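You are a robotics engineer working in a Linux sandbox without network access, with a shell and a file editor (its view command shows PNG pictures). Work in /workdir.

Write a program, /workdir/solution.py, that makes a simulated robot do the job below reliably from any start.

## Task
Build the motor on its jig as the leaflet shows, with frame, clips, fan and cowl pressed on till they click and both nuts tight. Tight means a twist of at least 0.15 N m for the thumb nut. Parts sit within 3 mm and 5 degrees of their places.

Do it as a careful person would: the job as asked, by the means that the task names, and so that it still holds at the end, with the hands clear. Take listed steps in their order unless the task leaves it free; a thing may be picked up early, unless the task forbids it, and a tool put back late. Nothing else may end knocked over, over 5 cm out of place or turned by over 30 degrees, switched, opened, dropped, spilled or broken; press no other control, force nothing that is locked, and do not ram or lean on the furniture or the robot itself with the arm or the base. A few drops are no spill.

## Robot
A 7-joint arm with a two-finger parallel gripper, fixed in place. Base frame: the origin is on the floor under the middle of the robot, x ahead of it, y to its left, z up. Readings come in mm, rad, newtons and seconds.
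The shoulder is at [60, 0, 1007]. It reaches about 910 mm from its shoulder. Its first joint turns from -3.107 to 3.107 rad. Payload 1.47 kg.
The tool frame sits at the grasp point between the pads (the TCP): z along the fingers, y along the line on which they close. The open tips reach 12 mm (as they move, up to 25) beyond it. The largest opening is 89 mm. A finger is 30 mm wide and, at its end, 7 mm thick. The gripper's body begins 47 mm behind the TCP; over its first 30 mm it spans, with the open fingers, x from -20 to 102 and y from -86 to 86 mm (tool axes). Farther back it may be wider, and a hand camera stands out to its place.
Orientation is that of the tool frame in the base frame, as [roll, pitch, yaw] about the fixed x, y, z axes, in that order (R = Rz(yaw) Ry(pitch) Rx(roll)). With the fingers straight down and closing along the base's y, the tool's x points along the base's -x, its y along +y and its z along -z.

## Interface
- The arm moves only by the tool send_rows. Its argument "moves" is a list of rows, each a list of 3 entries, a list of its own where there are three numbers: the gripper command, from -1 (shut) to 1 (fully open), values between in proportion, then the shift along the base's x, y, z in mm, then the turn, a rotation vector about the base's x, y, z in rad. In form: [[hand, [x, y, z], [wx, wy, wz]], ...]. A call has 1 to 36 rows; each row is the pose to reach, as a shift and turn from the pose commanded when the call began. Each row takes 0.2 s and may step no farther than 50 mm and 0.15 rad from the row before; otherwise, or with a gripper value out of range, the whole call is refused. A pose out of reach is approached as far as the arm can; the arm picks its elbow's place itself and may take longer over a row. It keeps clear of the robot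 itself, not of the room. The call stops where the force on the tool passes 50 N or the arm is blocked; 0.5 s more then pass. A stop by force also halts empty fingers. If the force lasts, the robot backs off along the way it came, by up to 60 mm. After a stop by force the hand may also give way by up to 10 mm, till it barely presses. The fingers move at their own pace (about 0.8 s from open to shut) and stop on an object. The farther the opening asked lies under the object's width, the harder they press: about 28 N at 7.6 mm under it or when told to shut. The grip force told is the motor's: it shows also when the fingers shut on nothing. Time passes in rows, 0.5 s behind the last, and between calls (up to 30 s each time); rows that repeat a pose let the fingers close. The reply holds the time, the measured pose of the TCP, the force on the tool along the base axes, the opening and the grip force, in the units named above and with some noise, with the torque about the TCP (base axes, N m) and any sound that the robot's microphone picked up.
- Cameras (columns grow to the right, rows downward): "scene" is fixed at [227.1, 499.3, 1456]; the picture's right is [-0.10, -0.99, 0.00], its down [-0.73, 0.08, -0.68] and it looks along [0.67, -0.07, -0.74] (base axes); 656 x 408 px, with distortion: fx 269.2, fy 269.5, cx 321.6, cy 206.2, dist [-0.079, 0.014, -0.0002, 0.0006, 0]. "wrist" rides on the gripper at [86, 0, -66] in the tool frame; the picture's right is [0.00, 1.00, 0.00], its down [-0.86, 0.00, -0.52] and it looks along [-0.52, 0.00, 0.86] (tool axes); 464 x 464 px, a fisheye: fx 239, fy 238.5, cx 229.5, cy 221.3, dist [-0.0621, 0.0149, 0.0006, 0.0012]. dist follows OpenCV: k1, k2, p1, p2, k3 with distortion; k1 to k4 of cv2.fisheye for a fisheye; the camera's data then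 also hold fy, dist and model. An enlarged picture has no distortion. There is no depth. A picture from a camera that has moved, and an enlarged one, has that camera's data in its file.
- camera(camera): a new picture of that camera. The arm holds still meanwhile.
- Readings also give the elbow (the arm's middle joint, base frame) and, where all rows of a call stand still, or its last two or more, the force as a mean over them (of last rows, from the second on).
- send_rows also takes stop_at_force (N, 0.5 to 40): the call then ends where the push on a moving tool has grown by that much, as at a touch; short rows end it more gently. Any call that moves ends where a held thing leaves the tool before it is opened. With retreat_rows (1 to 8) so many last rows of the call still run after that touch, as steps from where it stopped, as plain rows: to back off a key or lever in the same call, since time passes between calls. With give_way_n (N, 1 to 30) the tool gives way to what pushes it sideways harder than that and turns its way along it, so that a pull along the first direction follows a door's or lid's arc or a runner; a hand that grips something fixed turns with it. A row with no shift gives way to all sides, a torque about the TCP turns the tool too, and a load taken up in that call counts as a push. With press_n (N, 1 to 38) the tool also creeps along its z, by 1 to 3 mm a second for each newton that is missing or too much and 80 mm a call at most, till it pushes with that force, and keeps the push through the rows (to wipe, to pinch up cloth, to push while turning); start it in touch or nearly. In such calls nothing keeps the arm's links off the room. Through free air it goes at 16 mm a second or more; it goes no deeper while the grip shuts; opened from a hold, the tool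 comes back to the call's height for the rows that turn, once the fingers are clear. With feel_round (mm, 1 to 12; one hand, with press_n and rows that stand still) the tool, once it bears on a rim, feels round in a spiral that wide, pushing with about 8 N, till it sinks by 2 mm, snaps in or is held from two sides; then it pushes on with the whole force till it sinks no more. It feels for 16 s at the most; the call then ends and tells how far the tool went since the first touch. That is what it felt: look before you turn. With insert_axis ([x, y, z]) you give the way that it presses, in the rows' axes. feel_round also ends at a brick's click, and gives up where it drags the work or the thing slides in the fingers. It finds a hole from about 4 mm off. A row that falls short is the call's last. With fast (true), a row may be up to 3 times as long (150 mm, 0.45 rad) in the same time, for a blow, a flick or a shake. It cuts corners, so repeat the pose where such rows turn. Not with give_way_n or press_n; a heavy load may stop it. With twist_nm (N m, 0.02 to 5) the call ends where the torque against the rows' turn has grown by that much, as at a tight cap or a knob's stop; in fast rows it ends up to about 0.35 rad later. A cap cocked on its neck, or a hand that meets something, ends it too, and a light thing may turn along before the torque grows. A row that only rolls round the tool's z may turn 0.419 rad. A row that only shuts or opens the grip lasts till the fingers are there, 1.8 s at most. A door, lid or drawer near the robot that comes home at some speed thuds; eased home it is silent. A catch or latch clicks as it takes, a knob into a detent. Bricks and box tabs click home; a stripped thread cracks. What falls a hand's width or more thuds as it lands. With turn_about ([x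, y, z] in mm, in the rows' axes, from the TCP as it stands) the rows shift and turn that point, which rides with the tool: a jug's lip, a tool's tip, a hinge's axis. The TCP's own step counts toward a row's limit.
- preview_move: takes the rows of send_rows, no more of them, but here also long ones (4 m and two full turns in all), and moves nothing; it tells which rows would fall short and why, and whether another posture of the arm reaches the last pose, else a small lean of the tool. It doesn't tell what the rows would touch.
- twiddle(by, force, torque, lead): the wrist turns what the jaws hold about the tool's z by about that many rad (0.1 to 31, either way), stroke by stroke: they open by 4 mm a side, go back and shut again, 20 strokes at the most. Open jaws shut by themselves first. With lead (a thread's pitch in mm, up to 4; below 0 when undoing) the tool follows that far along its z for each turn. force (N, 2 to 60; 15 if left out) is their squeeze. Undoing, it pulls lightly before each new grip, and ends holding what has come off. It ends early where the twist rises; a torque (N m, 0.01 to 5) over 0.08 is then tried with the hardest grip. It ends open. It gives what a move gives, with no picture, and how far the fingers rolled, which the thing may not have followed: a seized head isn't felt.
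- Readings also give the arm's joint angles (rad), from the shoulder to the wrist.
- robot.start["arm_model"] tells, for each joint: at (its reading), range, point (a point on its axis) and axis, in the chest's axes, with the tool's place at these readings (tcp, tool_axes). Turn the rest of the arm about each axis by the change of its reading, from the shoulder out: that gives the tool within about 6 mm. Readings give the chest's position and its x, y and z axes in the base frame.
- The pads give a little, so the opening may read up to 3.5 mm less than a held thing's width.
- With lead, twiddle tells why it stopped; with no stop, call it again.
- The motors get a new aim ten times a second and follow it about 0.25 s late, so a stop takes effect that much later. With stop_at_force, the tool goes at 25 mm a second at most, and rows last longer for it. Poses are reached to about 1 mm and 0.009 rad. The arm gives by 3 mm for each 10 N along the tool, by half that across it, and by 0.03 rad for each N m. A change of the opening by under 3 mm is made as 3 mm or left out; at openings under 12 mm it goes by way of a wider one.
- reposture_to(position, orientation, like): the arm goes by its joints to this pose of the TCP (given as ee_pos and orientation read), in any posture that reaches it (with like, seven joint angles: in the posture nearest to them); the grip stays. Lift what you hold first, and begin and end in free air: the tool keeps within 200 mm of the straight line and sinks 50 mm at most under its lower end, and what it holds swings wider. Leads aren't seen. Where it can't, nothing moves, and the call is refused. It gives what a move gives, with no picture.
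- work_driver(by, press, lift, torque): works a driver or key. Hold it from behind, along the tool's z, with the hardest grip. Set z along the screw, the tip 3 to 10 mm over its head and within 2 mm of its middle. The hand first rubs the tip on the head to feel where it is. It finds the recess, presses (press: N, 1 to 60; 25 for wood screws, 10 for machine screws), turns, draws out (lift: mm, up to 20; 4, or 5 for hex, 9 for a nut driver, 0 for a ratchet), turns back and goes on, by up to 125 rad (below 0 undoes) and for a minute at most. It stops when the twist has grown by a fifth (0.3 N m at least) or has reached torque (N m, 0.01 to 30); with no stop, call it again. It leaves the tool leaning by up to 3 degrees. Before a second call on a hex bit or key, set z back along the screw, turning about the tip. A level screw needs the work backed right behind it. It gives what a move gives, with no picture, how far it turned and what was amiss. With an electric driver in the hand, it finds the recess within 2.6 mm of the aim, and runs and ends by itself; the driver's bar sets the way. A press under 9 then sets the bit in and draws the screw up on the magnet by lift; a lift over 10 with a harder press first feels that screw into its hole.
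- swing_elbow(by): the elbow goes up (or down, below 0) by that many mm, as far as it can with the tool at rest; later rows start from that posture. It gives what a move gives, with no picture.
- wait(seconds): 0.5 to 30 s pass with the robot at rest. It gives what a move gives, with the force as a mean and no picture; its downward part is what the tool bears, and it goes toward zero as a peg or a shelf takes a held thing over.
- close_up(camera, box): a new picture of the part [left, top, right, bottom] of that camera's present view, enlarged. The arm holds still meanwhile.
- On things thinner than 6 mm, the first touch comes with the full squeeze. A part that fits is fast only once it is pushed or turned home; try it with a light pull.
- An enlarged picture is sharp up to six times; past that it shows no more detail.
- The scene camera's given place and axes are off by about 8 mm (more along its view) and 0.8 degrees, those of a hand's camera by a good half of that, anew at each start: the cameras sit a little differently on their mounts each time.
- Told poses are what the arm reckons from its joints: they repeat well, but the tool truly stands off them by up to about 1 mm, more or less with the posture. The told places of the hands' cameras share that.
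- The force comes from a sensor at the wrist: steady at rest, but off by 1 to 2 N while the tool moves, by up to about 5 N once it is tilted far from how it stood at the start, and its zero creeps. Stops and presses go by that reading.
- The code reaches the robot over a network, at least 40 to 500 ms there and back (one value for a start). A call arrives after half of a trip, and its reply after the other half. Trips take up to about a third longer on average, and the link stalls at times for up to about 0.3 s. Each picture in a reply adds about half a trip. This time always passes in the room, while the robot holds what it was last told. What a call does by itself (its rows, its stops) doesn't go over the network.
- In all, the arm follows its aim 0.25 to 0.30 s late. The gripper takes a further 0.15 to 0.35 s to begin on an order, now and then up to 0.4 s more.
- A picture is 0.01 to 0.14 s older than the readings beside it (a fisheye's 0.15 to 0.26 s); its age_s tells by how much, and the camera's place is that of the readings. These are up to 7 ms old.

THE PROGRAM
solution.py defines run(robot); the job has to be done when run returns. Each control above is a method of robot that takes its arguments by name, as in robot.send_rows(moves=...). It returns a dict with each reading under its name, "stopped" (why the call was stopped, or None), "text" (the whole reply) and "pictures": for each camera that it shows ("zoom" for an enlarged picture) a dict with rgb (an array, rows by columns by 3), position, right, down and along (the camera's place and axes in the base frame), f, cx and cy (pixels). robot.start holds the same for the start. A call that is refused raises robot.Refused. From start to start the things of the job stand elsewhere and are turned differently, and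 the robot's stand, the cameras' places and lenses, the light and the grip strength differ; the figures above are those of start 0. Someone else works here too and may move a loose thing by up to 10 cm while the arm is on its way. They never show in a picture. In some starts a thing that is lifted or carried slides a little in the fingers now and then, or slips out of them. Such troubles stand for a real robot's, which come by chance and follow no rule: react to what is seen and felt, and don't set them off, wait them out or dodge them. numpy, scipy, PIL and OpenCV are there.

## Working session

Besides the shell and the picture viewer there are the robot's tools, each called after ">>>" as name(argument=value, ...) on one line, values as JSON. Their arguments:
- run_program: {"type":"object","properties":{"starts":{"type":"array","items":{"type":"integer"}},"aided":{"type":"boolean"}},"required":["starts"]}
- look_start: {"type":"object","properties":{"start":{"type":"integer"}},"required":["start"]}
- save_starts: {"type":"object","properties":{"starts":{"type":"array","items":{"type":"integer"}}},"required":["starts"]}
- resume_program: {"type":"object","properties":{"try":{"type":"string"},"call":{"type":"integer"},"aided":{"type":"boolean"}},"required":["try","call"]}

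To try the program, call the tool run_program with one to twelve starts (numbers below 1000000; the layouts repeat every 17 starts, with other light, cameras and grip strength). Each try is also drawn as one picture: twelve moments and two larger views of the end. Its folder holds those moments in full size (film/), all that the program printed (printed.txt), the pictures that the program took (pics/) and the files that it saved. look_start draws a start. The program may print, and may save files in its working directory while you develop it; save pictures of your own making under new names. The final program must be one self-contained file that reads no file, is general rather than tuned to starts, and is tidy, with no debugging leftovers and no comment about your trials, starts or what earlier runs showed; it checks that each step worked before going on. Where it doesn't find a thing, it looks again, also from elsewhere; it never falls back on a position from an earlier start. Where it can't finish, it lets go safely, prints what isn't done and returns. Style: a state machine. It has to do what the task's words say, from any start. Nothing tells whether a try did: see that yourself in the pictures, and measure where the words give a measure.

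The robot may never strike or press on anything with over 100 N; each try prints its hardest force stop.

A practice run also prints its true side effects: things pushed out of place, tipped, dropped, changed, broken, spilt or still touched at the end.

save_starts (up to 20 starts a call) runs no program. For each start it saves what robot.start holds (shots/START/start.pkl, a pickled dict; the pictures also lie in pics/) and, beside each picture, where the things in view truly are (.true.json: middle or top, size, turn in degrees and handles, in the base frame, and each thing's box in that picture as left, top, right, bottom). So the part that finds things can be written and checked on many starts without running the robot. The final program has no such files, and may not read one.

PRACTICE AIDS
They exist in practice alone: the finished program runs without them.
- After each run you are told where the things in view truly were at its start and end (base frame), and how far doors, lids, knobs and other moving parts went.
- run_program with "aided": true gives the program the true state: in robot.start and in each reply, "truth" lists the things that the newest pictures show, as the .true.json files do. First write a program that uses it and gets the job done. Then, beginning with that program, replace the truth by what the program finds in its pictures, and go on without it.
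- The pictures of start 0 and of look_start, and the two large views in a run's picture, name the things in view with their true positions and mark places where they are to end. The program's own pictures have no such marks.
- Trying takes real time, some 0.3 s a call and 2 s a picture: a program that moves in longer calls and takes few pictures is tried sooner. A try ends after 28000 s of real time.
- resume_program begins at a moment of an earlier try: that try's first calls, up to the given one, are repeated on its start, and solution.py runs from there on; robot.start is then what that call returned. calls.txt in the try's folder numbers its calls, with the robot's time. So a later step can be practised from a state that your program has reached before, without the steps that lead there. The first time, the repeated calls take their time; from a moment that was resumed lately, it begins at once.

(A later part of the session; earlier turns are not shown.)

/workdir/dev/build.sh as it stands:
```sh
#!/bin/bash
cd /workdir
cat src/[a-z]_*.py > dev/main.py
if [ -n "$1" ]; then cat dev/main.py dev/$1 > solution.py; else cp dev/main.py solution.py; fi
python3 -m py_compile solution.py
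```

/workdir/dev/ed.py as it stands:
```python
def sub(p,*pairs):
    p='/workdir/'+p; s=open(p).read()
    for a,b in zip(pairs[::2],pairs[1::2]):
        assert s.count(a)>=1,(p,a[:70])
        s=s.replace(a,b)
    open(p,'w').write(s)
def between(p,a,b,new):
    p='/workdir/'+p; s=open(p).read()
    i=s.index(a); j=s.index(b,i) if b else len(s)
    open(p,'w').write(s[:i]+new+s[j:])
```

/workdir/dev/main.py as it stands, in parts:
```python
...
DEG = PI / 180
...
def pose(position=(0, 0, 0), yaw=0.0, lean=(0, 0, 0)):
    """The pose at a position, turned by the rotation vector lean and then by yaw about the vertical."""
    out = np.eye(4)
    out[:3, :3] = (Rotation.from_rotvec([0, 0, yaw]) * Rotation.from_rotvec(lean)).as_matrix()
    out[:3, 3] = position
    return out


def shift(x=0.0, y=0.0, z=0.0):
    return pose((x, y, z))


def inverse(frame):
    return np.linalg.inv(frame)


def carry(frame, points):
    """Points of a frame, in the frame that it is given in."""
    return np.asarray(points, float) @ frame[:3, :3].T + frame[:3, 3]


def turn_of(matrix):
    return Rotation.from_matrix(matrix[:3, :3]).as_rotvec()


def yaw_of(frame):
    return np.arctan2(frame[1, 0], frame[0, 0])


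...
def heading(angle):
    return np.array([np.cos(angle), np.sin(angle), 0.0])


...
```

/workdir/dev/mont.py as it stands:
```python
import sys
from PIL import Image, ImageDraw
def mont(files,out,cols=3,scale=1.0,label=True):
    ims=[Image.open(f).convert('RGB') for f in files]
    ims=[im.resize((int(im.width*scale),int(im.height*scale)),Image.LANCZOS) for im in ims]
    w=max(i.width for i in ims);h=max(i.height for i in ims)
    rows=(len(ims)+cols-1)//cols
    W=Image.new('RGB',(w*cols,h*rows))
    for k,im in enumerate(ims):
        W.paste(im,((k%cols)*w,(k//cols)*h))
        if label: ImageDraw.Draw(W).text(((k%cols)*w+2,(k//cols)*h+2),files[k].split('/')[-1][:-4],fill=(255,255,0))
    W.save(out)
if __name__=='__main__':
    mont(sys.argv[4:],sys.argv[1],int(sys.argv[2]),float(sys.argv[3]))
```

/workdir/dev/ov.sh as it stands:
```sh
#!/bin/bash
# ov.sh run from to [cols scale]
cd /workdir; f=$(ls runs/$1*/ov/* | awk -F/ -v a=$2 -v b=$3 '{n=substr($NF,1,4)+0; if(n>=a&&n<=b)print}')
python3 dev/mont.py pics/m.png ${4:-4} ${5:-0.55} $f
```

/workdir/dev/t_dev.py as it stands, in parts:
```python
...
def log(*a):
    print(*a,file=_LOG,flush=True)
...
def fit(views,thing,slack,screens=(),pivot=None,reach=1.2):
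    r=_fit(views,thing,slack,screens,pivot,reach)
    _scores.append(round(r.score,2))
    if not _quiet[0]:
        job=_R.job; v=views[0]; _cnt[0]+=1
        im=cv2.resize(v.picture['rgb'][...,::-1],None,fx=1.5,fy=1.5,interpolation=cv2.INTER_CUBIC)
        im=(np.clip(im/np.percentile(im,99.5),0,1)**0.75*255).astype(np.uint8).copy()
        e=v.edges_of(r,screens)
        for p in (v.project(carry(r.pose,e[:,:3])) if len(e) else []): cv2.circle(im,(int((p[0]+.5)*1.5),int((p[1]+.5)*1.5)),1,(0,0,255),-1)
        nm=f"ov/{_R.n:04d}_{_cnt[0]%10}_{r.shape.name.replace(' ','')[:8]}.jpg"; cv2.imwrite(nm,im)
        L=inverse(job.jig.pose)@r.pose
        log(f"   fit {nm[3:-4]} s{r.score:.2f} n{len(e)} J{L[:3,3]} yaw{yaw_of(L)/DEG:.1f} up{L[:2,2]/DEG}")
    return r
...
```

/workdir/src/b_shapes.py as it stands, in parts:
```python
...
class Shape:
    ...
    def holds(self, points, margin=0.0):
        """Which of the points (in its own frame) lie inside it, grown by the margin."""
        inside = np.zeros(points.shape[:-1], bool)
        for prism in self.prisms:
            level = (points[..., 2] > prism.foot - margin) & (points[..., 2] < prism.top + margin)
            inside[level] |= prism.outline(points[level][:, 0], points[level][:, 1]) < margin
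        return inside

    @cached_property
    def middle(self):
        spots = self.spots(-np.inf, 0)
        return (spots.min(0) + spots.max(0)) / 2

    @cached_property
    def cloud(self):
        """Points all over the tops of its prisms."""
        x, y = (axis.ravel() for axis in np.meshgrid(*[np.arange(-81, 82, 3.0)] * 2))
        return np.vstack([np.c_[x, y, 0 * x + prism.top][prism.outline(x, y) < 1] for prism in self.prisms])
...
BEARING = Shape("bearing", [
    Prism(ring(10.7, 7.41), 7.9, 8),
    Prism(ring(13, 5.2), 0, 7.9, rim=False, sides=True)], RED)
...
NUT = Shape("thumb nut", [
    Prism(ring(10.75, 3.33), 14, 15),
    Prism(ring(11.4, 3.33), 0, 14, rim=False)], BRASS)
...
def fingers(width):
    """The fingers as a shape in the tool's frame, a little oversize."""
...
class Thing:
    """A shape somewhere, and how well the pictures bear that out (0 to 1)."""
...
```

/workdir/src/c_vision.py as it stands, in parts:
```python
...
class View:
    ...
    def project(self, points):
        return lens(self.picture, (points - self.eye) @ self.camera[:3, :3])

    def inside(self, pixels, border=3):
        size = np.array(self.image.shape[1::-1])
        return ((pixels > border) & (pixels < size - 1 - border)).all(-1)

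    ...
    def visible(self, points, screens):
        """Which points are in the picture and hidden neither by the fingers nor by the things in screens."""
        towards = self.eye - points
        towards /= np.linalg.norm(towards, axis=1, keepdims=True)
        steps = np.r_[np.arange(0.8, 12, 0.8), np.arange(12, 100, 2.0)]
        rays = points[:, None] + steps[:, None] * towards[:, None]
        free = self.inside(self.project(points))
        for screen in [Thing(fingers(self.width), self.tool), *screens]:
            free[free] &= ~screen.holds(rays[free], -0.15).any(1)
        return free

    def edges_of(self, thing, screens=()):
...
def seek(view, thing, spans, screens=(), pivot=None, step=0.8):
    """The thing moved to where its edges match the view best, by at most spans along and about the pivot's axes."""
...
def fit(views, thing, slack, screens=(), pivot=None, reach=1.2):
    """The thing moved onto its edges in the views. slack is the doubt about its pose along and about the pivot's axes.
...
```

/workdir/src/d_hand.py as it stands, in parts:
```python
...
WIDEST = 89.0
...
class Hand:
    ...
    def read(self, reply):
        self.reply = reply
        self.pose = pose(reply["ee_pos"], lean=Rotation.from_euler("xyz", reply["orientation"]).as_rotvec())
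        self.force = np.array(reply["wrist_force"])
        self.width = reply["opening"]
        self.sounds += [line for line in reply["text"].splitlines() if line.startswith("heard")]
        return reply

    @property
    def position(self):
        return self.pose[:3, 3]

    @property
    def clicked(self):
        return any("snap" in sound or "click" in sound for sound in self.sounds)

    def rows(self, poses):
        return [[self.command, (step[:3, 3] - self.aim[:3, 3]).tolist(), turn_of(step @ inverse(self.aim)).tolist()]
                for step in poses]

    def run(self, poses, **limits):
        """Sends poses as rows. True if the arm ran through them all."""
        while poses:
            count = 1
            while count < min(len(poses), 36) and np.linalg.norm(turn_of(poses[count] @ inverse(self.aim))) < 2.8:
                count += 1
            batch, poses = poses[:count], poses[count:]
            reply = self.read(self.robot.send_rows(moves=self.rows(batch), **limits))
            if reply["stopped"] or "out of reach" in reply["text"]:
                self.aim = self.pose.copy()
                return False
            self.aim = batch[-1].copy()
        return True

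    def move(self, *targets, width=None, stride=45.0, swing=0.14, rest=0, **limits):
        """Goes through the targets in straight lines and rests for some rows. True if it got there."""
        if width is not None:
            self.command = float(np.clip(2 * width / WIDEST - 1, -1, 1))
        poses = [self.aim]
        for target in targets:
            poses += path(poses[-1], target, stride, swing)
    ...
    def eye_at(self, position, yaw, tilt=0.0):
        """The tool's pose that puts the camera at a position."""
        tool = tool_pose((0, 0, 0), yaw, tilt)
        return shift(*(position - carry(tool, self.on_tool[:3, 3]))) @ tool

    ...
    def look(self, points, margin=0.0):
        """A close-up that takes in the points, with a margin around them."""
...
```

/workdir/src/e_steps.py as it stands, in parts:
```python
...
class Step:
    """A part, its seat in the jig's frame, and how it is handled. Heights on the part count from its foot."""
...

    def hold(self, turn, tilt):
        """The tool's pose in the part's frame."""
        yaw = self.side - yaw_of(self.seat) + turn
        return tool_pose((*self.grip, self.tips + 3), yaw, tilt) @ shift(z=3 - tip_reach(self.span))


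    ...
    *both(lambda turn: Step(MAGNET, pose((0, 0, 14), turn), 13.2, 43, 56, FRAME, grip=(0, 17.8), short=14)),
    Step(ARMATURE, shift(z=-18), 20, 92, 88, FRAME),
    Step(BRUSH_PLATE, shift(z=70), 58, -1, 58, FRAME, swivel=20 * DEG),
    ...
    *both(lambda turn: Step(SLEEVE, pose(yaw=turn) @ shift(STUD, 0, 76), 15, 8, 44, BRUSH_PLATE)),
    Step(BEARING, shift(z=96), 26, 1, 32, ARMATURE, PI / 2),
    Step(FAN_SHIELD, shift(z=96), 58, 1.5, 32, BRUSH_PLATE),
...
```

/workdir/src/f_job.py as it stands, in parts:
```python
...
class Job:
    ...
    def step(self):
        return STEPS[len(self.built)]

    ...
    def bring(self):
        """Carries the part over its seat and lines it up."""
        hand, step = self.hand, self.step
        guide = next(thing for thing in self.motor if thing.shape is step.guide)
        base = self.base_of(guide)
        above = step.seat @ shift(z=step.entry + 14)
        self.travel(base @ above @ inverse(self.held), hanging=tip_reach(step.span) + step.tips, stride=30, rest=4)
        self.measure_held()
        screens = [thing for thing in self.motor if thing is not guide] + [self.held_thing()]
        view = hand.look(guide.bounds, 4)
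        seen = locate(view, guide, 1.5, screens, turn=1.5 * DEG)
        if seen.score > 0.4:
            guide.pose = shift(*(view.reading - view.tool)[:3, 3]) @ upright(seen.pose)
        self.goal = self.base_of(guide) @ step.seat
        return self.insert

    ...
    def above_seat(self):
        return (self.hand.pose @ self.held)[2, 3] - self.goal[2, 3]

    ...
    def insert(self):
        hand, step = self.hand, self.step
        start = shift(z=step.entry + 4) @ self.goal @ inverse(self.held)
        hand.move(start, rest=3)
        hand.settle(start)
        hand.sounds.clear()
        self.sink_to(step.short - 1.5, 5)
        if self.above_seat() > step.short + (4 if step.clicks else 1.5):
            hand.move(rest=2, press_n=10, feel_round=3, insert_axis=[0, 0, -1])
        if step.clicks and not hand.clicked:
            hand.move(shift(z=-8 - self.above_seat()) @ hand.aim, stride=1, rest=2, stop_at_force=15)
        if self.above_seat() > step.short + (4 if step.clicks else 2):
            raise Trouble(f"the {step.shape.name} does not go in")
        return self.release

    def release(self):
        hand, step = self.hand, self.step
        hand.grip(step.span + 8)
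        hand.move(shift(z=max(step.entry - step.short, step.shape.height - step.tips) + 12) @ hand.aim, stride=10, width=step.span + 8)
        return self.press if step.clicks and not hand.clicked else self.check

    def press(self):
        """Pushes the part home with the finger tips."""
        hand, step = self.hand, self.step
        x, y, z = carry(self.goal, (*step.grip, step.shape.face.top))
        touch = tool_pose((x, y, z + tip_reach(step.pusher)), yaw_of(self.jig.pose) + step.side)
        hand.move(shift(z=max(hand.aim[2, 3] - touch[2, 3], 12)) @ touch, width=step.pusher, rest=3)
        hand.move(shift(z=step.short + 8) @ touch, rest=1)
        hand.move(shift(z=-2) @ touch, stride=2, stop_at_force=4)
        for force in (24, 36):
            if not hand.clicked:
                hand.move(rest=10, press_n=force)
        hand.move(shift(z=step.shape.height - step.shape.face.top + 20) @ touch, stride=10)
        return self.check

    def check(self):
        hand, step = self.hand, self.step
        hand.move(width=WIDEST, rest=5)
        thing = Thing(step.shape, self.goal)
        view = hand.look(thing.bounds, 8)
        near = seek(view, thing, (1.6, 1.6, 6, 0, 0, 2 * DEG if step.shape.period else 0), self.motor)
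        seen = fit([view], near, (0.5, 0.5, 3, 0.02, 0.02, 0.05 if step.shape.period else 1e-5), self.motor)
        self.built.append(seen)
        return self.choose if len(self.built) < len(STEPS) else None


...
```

View /workdir/runs/013_start0/film.png

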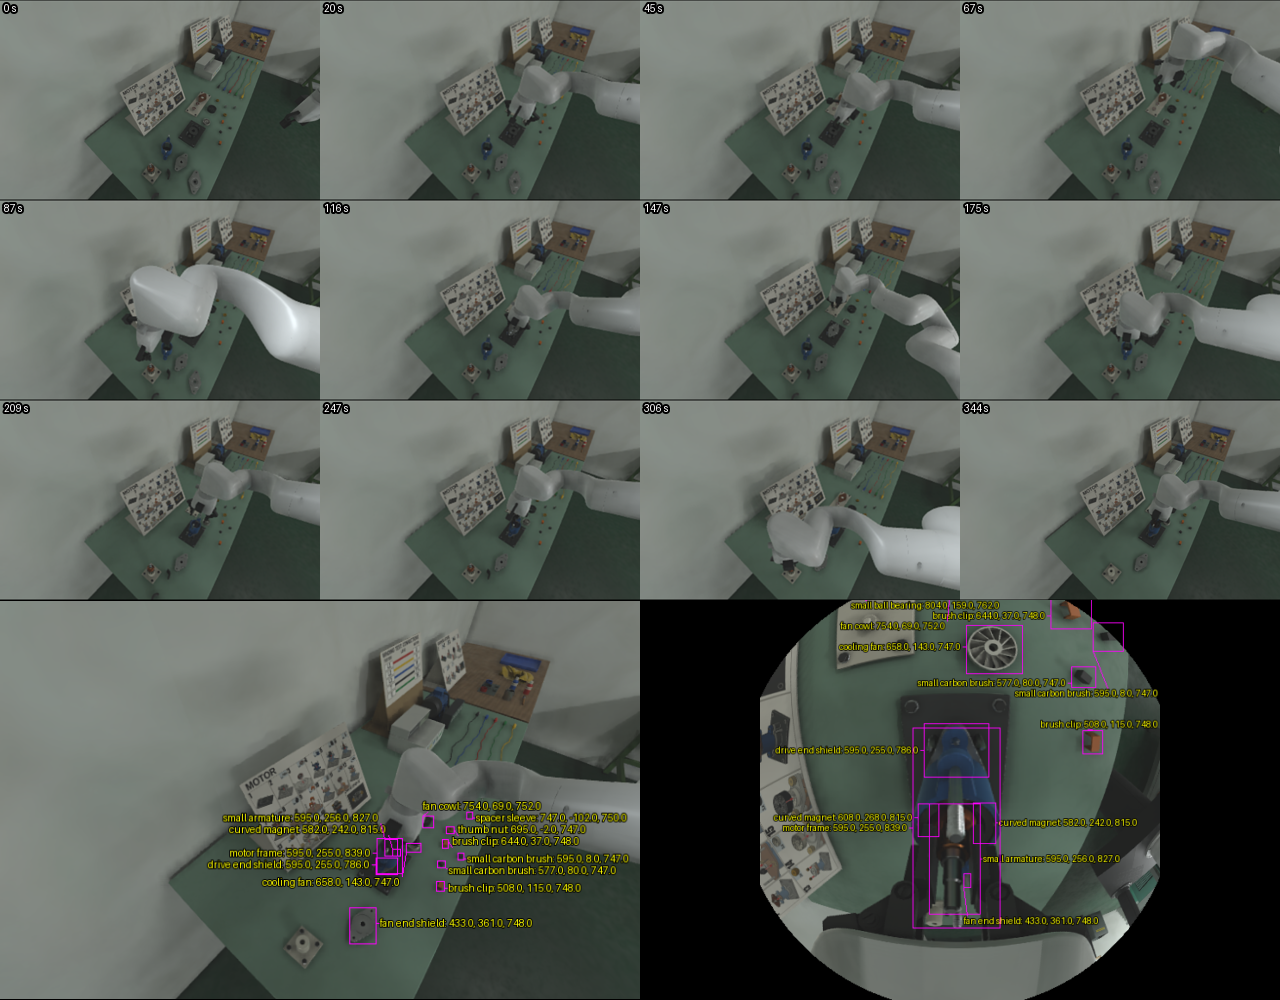

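```bash
cd /workdir/dev; tail -3 ../runs/013_start0/calls.txt; python3 - <<'E'
from ed import *
sub('src/d_hand.py','''            if reply["stopped"] or "out of reach" in reply["text"]:
                self.aim = self.pose.copy()
                return False
            self.aim = batch[-1].copy()
        return True
''','''            self.aim = batch[-1].copy()
            if reply["stopped"] or "out of reach" in reply["text"]:
                self.aim = self.pose.copy()
                return False
        astray = inverse(self.aim) @ self.pose
        if np.linalg.norm(astray[:3, 3]) > 2.5 or np.linalg.norm(turn_of(astray)) > 0.02:
            self.aim = self.pose.copy()
        return True
''')
sub('src/e_steps.py','shift(z=-18), 20, 92, 88','shift(z=-20), 20, 92, 90','Step(BEARING, shift(z=96)','Step(BEARING, shift(z=94)','''    def hold(self''','''    @property
    def near(self):
        """How far above its seat it may stop and still be surely in."""
        return self.short + max(4.0 if self.clicks else 2.0, 0.12 * self.entry)

    def hold(self''')
sub('src/f_job.py','step.short + (4 if step.clicks else 1.5)','step.near','step.short + (4 if step.clicks else 2)','step.near',
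'''        hand.move(shift(z=step.shape.height - step.shape.face.top + 20) @ touch, stride=10)
''','''        hand.move(shift(z=30) @ hand.aim, stride=10)
        hand.move(shift(z=step.shape.height - step.shape.face.top + 20) @ touch, stride=10)
''')
E
cat > /workdir/dev/go.sh <<'E'
#!/bin/bash
# go.sh run pattern until [goto]
cd /workdir; f=$(ls runs/$1*/st/*$2* | tail -1); echo "{\"until\":$3,\"state\":\"/workdir/$f\",\"goto\":\"$4\"}" > dev/cfg.json; echo $f; dev/build.sh t_dev.py
E
cat > /workdir/dev/lg.sh <<'E'
#!/bin/bash
cd /workdir; sed -n "/${2:-==}/,\$p" runs/$1*/log.txt | cut -c1-${3:-230} | grep -v -E "^   #[0-9]+ [0-9]+  t.*w[0-9.]+$|^== .* (approach|pick|release|check|bring|choose)|^  File|^    |^Traceback"
E
chmod +x /workdir/dev/*.sh; /workdir/dev/go.sh 013 5_insert 9
```

```text
149 321.7 s send_rows
150 326.6 s send_rows
151 344.0 s send_rows
runs/013_start0/st/0148_5_insert.pkl
```

>>> resume_program(try="runs/013_start0", call=148)

```text
start 0: the program ran to its end; ended at 439 s after 51 calls; force stops 0; side effects: none; picture: runs/014_start0/film.png
truly, at the start (base frame, mm): drive end shield middle [334.0, 317.0, 752.0], turned -24.0 degrees; small ball bearing middle [765.0, 197.0, 762.0], turned -45.0 degrees; small ball bearing middle [804.0, 159.0, 762.0], turned -43.0 degrees; curved magnet middle [297.0, 513.0, 767.0], turned -61.0 degrees; curved magnet middle [380.0, 438.0, 767.0], turned 177.0 degrees; small armature middle [400.0, 520.0, 821.0], turned -45.0 degrees; brush plate middle [861.0, 101.0, 764.0], turned -45.0 degrees; small carbon brush middle [577.0, 80.0, 747.0], turned -69.0 degrees; spacer sleeve middle [763.0, -39.0, 750.0], turned -66.0 degrees; small carbon brush middle [595.0, 8.0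, 747.0], turned -24.0 degrees; spacer sleeve middle [747.0, -102.0, 750.0], turned -66.0 degrees; fan end shield middle [433.0, 361.0, 748.0], turned -45.0 degrees; motor frame middle [506.0, 427.0, 795.0], turned -19.0 degrees; brush clip middle [508.0, 115.0, 748.0], turned -36.0 degrees; thumb nut middle [695.0, -2.0, 747.0], turned -30.0 degrees; brush clip middle [644.0, 37.0, 748.0], turned -32.0 degrees
truly, at the end (base frame, mm): drive end shield middle [595.0, 254.0, 786.0], turned -46.0 degrees; small ball bearing middle [804.0, 159.0, 762.0], turned -43.0 degrees; small armature middle [595.0, 254.0, 827.0], turned -90.0 degrees; brush plate middle [595.0, 255.0, 850.0], turned -46.0 degrees; small carbon brush middle [608.0, 268.0, 857.0], turned -46.0 degrees; spacer sleeve middle [763.0, -39.0, 750.0], turned -66.0 degrees; small carbon brush middle [582.0, 242.0, 857.0], turned -47.0 degrees; spacer sleeve middle [747.0, -102.0, 750.0], turned -66.0 degrees; fan end shield middle [433.0, 361.0, 748.0], turned -45.0 degrees; motor frame middle [595.0, 254.0, 839.0], turned -46.0 degrees; brush clip middle [508.0, 115.0, 748.0], turned -36.0 degrees; thumb nut middle [695.0, -2.0, 747.0], turned -30.0 degrees; brush clip middle [644.0, 37.0, 748.0], turned -32.0 degrees; thumb nut middle [828.0, -8.0, 747.0], turned -72.0 degrees; cooling fan middle [658.0, 143.0, 747.0], turned -54.0 degrees; fan cowl middle [754.0, 69.0, 752.0], turned -39.0 degrees
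built 9 real 71
```

```bash
cd /workdir; dev/lg.sh 014; dev/ov.sh 014 0 999 4 0.55
```

```text
== 5 armature insert call 148 real 0
   #151 24 {'stop': 5} t329 p[-1.2  0.7 98.5] F[ 0.3  0.3 -3.4] w20.1
   fit 0155_1_armature s0.72 n156 J[  3.42   1.36 -16.3 ] yaw-0.0 up[-1.77 -0.18]
   grasp at [853.08 105.53 776.69] wrist -32 tilt 26 room 18
   fit 0157_2_brushpla s0.75 n226 J[297.01  79.51 -15.83] yaw-0.0 up[-0.03  0.  ]
   #158 8 {'stop': 6} t344 p[289.   76.6   2.7] F[0.  0.4 0.3] w71.6
   fit 0162_3_brushpla s0.59 n212 J[ -0.1    0.79 143.07] yaw-0.0 up[ 0.18 -0.31]
   fit 0162_4_brushpla s0.58 n213 J[  0.09   0.7  142.29] yaw-0.1 up[2.   0.28]
   fit 0163_5_frame s0.58 n123 J[-0.15  0.74 10.94] yaw-0.2 up[0.04 0.14]
   slip [ 0.2  -0.15  0.31] [ 0.35 -0.06  0.08]
== 6 brush plate insert call 163 real 17
   #165 17 {'stop': 5} t360 p[-8.6 -2.1 90.8] F[-1.1  0.6  3.5] w57.8
   fit 0169_6_brushpla s0.57 n174 J[ 0.4   0.71 70.35] yaw-0.2 up[ 2.15 -0.4 ]
   grasp at [585.12  84.1  772.28] wrist 13 tilt 0 room 20
   fit 0171_7_brush s0.90 n82 J[ 110.62 -135.35  -33.59] yaw-23.7 up[ 0. -0.]
   #173 7 {'stop': 6} t375 p[ 114.2 -127.7   -2. ] F[0.4 0.9 0.3] w23.8
   fit 0177_8_brush s0.97 n29 J[  0.2   18.05 103.1 ] yaw-0.4 up[ 0.19 -2.28]
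   fit 0178_9_brushpla s0.62 n109 J[-0.26  0.08 70.41] yaw-2.6 up[ 1.95 -0.41]
   slip [-0.97 -0.    0.22] [ 0.03  2.68 -0.14]
== 7 brush insert call 178 real 31
   #180 6 {'stop': 5} t388 p[  1.   29.  111.8] F[0.1 0.6 0.3] w9.9 stopped in row 6:
   #181 2 {'pres': 10, 'feel': 3, 'inse': [0, 0, -1]} t405 p[  0.2  31.6 107.8] F[-1.3 -3.9  9. ] w9.9 the tool went since the first touch: [0.9, 2.1, -0.1]
   fit 0185_0_brush s0.89 n63 J[ 0.21 18.83 76.76] yaw-1.5 up[-0.01  0.43]
   grasp at [592.     1.01 772.28] wrist 66 tilt 0 room 30
   fit 0187_1_brush s0.86 n83 J[ 174.1  -174.45  -33.32] yaw-159.2 up[-0.01 -0.05]
   #188 7 {'stop': 6} t420 p[ 177.8 -182.6   -1.1] F[-0.5  0.5 -0.4] w23.8
   fit 0192_2_brush s0.60 n58 J[ -0.43 -17.68 103.36] yaw178.1 up[-0.42 -0.12]
   fit 0192_3_brush s0.69 n53 J[ -0.27 -15.47 105.12] yaw179.3 up[-1.37 -3.52]
   fit 0193_4_brushpla s0.77 n161 J[ 0.41  0.88 70.18] yaw-1.0 up[ 0.02 -0.03]
   slip [ 0.78  0.39 -0.13] [-0.47  0.25 -0.5 ]
== 8 brush insert call 193 real 67
   #195 6 {'stop': 5} t433 p[  0.2 -26.4 108.9] F[-0.3  0.2  1. ] w9.9 stopped in row 6:
   fit 0199_5_brush s0.86 n21 J[  1.6  -17.05  72.49] yaw178.8 up[-0.08  0.  ]
```

View /workdir/pics/m.png

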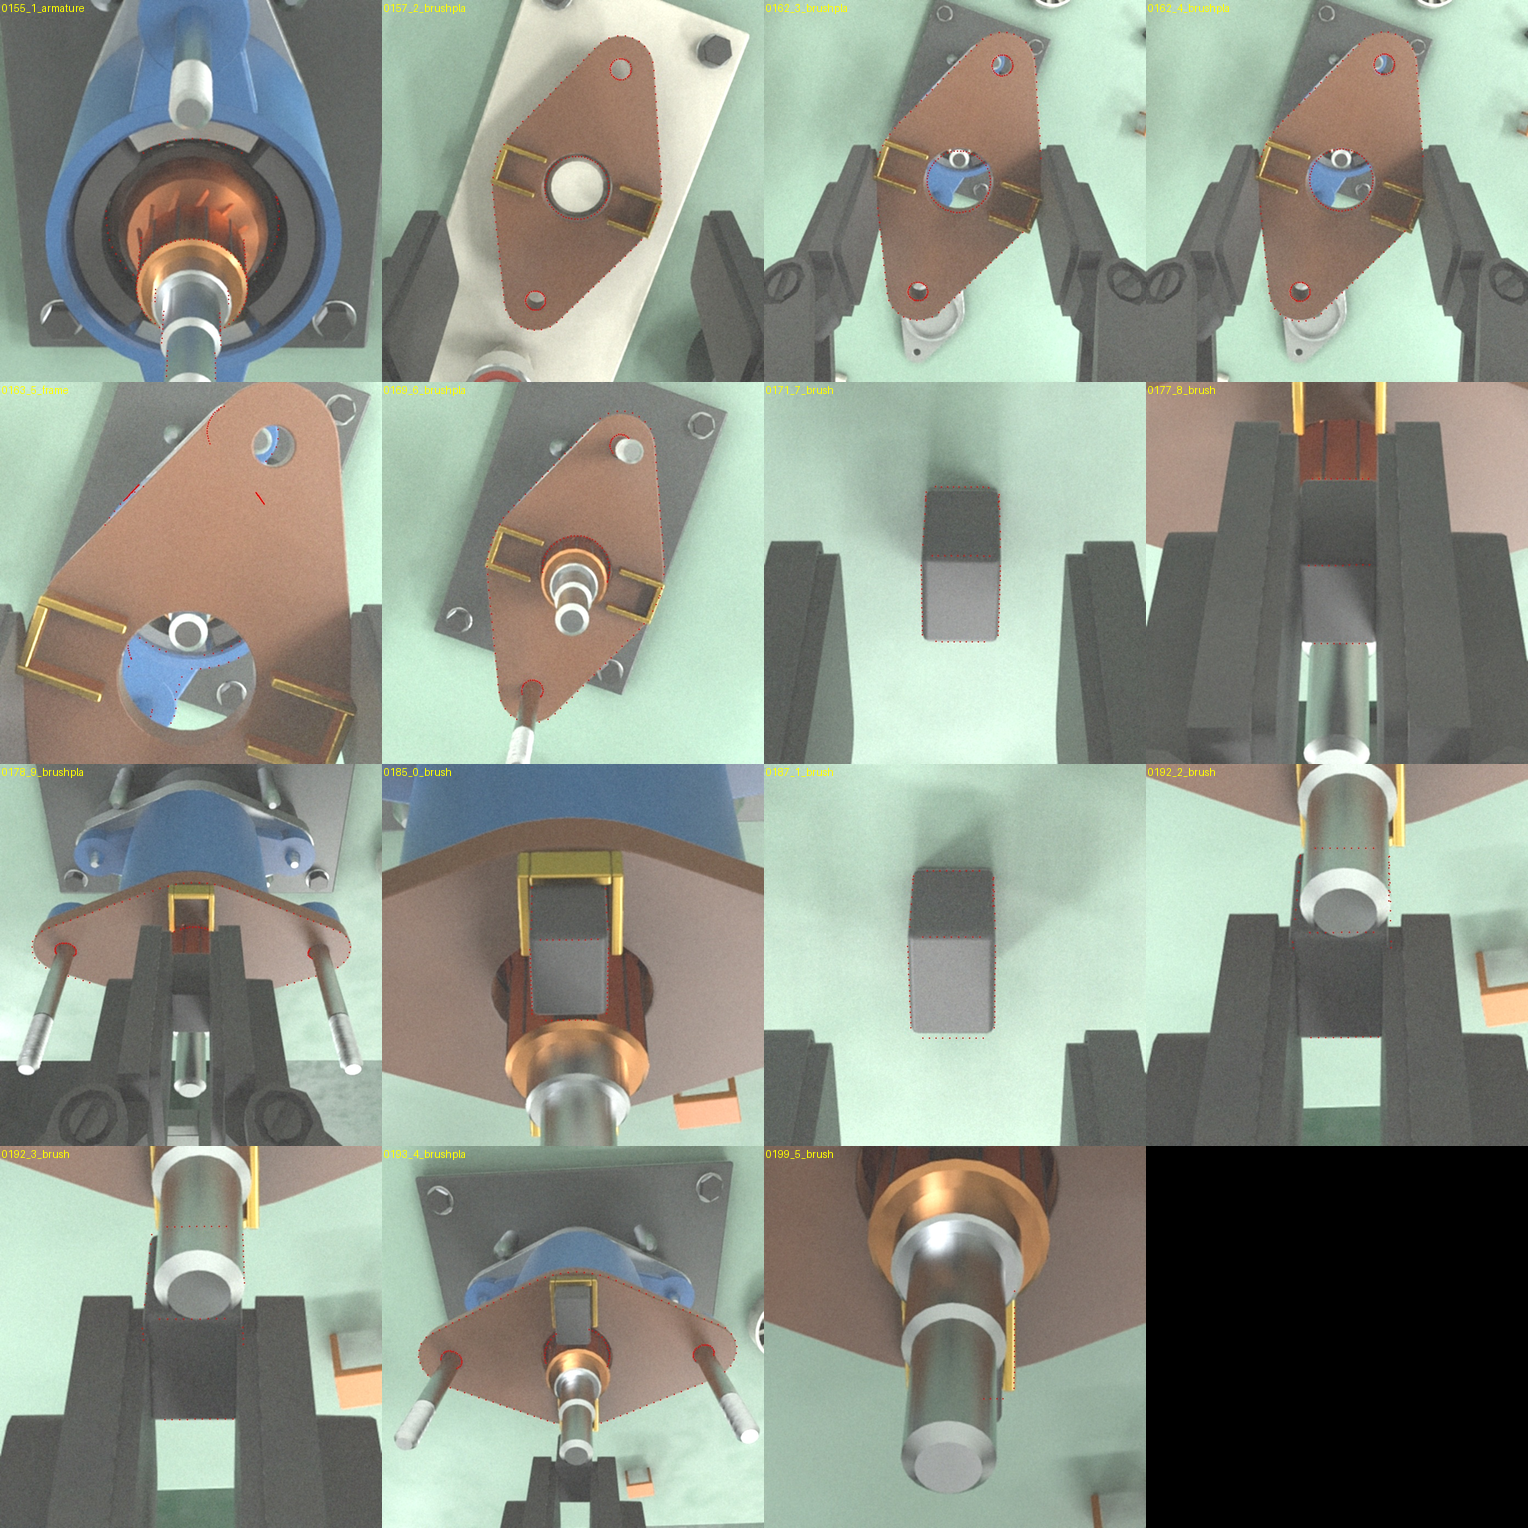

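```bash
cd /workdir/dev; python3 - <<'E'
from ed import *
sub('src/b_shapes.py','''    @cached_property
    def middle(self):''','''    def hides(self, points, eye):
        """Which of the points it hides from the eye, all in its own frame."""
        rays = eye - points
        start = 0.8 / np.linalg.norm(rays, axis=1)
        hidden = np.zeros(len(points), bool)
        for prism in self.prisms:
            ends = (np.array([[prism.foot + 0.15], [prism.top - 0.15]]) - points[:, 2]) / (rays[:, 2] + 1e-9)
            low, high = np.maximum(ends.min(0), start), np.minimum(ends.max(0), 1.0)
            shares = np.linspace(low, high, int(np.clip(prism.top - prism.foot, 3, 40)))
            x, y = (points[:, :2] + shares[..., None] * rays[:, :2]).transpose(2, 0, 1)
            hidden |= (high > low) & (prism.outline(x, y) < -0.15).any(0)
        return hidden

    @cached_property
    def middle(self):''')
between('src/c_vision.py','        towards = self.eye - points','        return free','''        free = self.inside(self.project(points))
        for screen in [Thing(fingers(self.width), self.tool), *screens]:
            to_screen = inverse(screen.pose)
            free[free] = ~screen.shape.hides(carry(to_screen, points[free]), carry(to_screen, self.eye))
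''')
sub('src/f_job.py','above = step.seat @ shift(z=step.entry + 14)','''top = max(thing.pose[2, 3] + thing.shape.height for thing in self.motor) - base[2, 3]
        above = step.seat @ shift(z=max(step.entry + 14, top + 6 - step.seat[2, 3]))''',
'''        if self.above_seat() > step.near:
            hand.move(rest=2, press_n=10''','''        if step.shape is NUT:
            return self.fasten
        if self.above_seat() > step.near:
            hand.move(rest=2, press_n=10''',
'''    def release(self):''','''    def fasten(self):
        hand = self.hand
        for _ in range(4):
            hand.read(hand.robot.twiddle(by=25, force=20, torque=0.25, lead=1.0))
            hand.aim = hand.pose.copy()
            if self.above_seat() < 0.5:
                break
        return self.release

    def release(self):''')
between('src/f_job.py','    def check(self):','        self.built.append','''    def inspect(self, thing):
        """Two close-ups of a thing on the jig: one from straight above and one aslant."""
        hand, yaw = self.hand, yaw_of(self.jig.pose)
        top = max(other.pose[2, 3] + other.shape.height for other in [thing, *self.motor])
        views = []
        for aside in (80, 0):
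            eye = np.r_[thing.middle[:2], max(top + 105, thing.middle[2] + 130)] + aside * heading(yaw)
            hand.move(shift(z=max(eye[2] - 66 - hand.aim[2, 3], 0)) @ hand.aim, hand.eye_at(eye, yaw), width=WIDEST, rest=4)
            views.append(hand.look(thing.bounds, 6))
        return views

    def check(self):
        step = self.step
        thing = Thing(step.shape, self.goal)
        views = self.inspect(thing)
        near = seek(views[1], thing, (2.4, 2.4, 0, 0, 0, 3 * DEG if step.shape.period else 0), self.motor)
        near = seek(views[0], near, (0, 0, 6, 0, 0, 0), self.motor)
        seen = fit(views, near, (2, 2, 3, 0.02, 0.02, 0.05 if step.shape.period else 1e-5), self.motor)
''')
sub('dev/t_dev.py',"job=_R.job; v=views[0]; _cnt[0]+=1\n","job=_R.job\n      for v in views:\n        _cnt[0]+=1\n")
s=open('/workdir/dev/t_dev.py').read()
s=s.replace("        job=_R.job\n      for v","      job=_R.job\n      for v").replace("        L=inverse(job.jig.pose)@r.pose\n        log(","      L=inverse(job.jig.pose)@r.pose\n      log(")
open('/workdir/dev/t_dev.py','w').write(s)
E
/workdir/dev/go.sh 014 9_choose 15
```

```text
runs/014_start0/st/0199_9_choose.pkl
```

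>>> resume_program(try="runs/014_start0", call=199)

```text
start 0: the program ran to its end; ended at 630 s after 91 calls; force stops 0; side effects: mo bearing1 is still touched; picture: runs/015_start0/film.png
truly, at the start (base frame, mm): drive end shield middle [334.0, 317.0, 752.0], turned -24.0 degrees; small ball bearing middle [765.0, 197.0, 762.0], turned -45.0 degrees; small ball bearing middle [804.0, 159.0, 762.0], turned -43.0 degrees; curved magnet middle [297.0, 513.0, 767.0], turned -61.0 degrees; curved magnet middle [380.0, 438.0, 767.0], turned 177.0 degrees; small armature middle [400.0, 520.0, 821.0], turned -45.0 degrees; brush plate middle [861.0, 101.0, 764.0], turned -45.0 degrees; small carbon brush middle [577.0, 80.0, 747.0], turned -69.0 degrees; spacer sleeve middle [763.0, -39.0, 750.0], turned -66.0 degrees; small carbon brush middle [595.0, 8.0, 747.0], turned -24.0 degrees; spacer sleeve middle [747.0, -102.0, 750.0], turned -66.0 degrees; fan end shield middle [433.0, 361.0, 748.0], turned -45.0 degrees; motor frame middle [506.0, 427.0, 795.0], turned -19.0 degrees; brush clip middle [508.0, 115.0, 748.0], turned -36.0 degrees; thumb nut middle [695.0, -2.0, 747.0], turned -30.0 degrees; brush clip middle [644.0, 37.0, 748.0], turned -32.0 degrees
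truly, at the end (base frame, mm): drive end shield middle [595.0, 254.0, 786.0], turned -46.0 degrees; small ball bearing middle [601.0, 252.0, 904.0], turned 17.0 degrees; small armature middle [596.0, 254.0, 827.0], turned -91.0 degrees; brush plate middle [595.0, 254.0, 850.0], turned -46.0 degrees; small carbon brush middle [609.0, 267.0, 857.0], turned -46.0 degrees; spacer sleeve middle [625.0, 224.0, 860.0], turned -112.0 degrees; small carbon brush middle [582.0, 242.0, 857.0], turned -46.0 degrees; spacer sleeve middle [565.0, 286.0, 860.0], turned -34.0 degrees; fan end shield middle [433.0, 361.0, 748.0], turned -45.0 degrees; motor frame middle [595.0, 254.0, 839.0], turned -46.0 degrees; brush clip middle [610.0, 269.0, 859.0], turned -47.0 degrees; thumb nut middle [695.0, -2.0, 747.0], turned -30.0 degrees; brush clip middle [581.0, 240.0, 859.0], turned -47.0 degrees; thumb nut middle [828.0, -8.0, 747.0], turned -72.0 degrees; cooling fan middle [658.0, 143.0, 747.0], turned -54.0 degrees; fan cowl middle [754.0, 69.0, 752.0], turned -39.0 degrees
EXC insert Trouble('the bearing does not go in')
built 13 real 127
```

```bash
cd /workdir; dev/lg.sh 015; dev/ov.sh 015 0 999 6 0.42
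```

```text
   grasp at [510.56 118.   772.44] wrist 39 tilt 0 room 27
   fit 0201_1_clip s0.77 n74 J[  37.41 -159.35  -33.18] yaw8.3 up[ 0.   -0.07]
   #202 7 {'stop': 6} t445 p[  37.1 -156.5   -0.6] F[-0.2  0.3 -0.2] w33.3
   fit 0206_2_clip s0.92 n37 J[  0.07  19.77 136.93] yaw-0.9 up[-0.17  2.  ]
   fit 0207_3_brushpla s0.73 n148 J[ 0.19  0.24 69.83] yaw-1.2 up[-0.04 -0.18]
   slip [-0.08 -0.11 -0.4 ] [ 0.02 -2.17  0.05]
== 9 clip insert call 207 real 7
   #210 6 {'stop': 5} t459 p[  1.6  22.4 111.1] F[-0.5  0.6  1.1] w19.1 stopped in row 6:
   #211 14 {'stop': 15} t462 p[  1.7  23.2 109.5] F[-3.1 -0.8  2.9] w19.1 heard: snap stopped in row 13
   fit 0217_5_clip s0.82 n60 J[ 1.23 21.48 76.72] yaw-1.3 up[0.77 0.12]
   grasp at [642.95  35.42 772.43] wrist 54 tilt 0 room 22
   fit 0219_6_clip s0.80 n74 J[ 188.55 -119.03  -33.12] yaw-167.4 up[ 0.01 -0.06]
   #223 7 {'stop': 6} t487 p[ 189.1 -121.6   -1.3] F[-0.1  0.6 -0.3] w32.7
   fit 0227_7_clip s0.92 n38 J[  0.05 -17.32 136.14] yaw179.4 up[ 0.25 -1.41]
   fit 0228_8_brushpla s0.77 n146 J[ 0.96  0.68 70.03] yaw-1.0 up[0.03 0.03]
   slip [ 0.68 -0.13  0.27] [ 0.22  0.95 -0.56]
== 10 clip insert call 228 real 29
   #233 6 {'stop': 5} t505 p[  0.7 -22.7 110.6] F[-0.3  0.7  0.7] w19.1 stopped in row 6:
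   #234 13 {'stop': 15} t508 p[  0.7 -22.5 110.6] F[-1.4 -0.2  1.3] w19.1 stopped in row 12
== 10 clip press call 236 real 40
   #239 5 {'stop': 4} t515 p[  1.2 -21.  119.3] F[-0.5  0.6  0.6] w0.0 stopped in row 5:
   #240 10 {'pres': 24} t518 p[  1.7 -20.4 117.5] F[-10.9  -4.5  24.1] w0.0 heard: snap
   fit 0246_0_clip s0.74 n57 J[  0.27 -19.33  76.3 ] yaw178.0 up[0.63 0.31]
   grasp at [763.44 -38.68 773.4 ] wrist 3 tilt 0 room 18
   fit 0248_1_sleeve s0.97 n110 J[326.88 -88.73 -33.46] yaw44.8 up[0.   0.01]
   #249 8 {'stop': 6} t536 p[326.8 -88.5   0.1] F[-0.1  0.6 -0.1] w29.0
   fit 0253_2_sleeve s0.93 n90 J[ 43.64   0.52 136.38] yaw-0.7 up[ 0.35 -0.05]
   fit 0254_3_brushpla s0.61 n97 J[ 0.53  1.12 69.82] yaw-1.2 up[0.1  0.01]
   slip [-0.31 -0.18 -0.19] [ 0.04 -0.29 -0.  ]
== 11 sleeve insert call 254 real 60
   #256 14 {'stop': 5} t550 p[ 44.2   0.5 108.6] F[-0.1  0.7  1.8] w14.9
   fit 0262_5_sleeve s0.97 n98 J[43.86  0.43 76.98] yaw-1.2 up[ 0.06 -0.02]
   grasp at [ 747.28 -101.8   773.39] wrist -67 tilt 0 room 41
   fit 0264_6_sleeve s0.99 n110 J[ 360.04 -144.9   -33.37] yaw149.8 up[ 0.02 -0.01]
   #265 8 {'stop': 6} t566 p[ 359.8 -145.1   -0.6] F[-0.3  0.   0.1] w28.7
   fit 0269_7_sleeve s0.92 n90 J[-42.15   2.79 135.79] yaw178.8 up[0.09 0.1 ]
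   fit 0270_8_brushpla s0.62 n149 J[ 0.88  1.41 70.26] yaw-1.0 up[0. 0.]
   slip [ 0.11 -0.09 -0.04] [-0.05 -0.21 -0.  ]
== 12 sleeve insert call 270 real 75
   #272 14 {'stop': 5} t580 p[-42.2   2.3 151.6] F[-0.5  0.2  0.3] w14.9 stopped in row 4:
   #273 2 {'pres': 10, 'feel': 3, 'inse': [0, 0, -1]} t585 p[-42.7   1.8 109.5] F[-0.2  0.5  0.3] w14.9 the tool went since the first touch: [-0.5, 0.2, -27.3] stopped in row 2: it sank and bears again, or is held from two sides; 
   fit 0279_0_sleeve s0.74 n97 J[-42.65   2.54  76.17] yaw179.0 up[-0.05 -0.22]
   grasp at [799.89 160.42 783.77] wrist -27 tilt 12 room 14
   fit 0281_1_bearing s0.96 n141 J[216.49  80.24 -15.35] yaw-60.2 up[0.02 0.02]
   #282 7 {'stop': 6} t600 p[212.   77.5   9.9] F[0.2 0.5 0. ] w39.9
   fit 0286_2_bearing s0.98 n131 J[  2.97   1.63 143.41] yaw0.1 up[0.18 0.23]
   fit 0287_3_armature s0.68 n117 J[  3.98   1.35 -16.41] yaw-0.0 up[-1.64 -0.2 ]
   slip [-0.05 -0.23 -0.03] [ 0.06 -0.    0.  ]
== 13 bearing insert call 287 real 95
   #289 11 {'stop': 5} t612 p[  4.3  -3.5 152. ] F[0.4 0.8 0.3] w25.7 stopped in row 5:
   #290 2 {'pres': 10, 'feel': 3, 'inse': [0, 0, -1]} t630 p[  6.7  -1.5 152.1] F[-0.4  0.7  8.7] w25.7 the tool went since the first touch: [2.2, -0.7, 0.0]
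<run_path>.Trouble: the bearing does not go in
```

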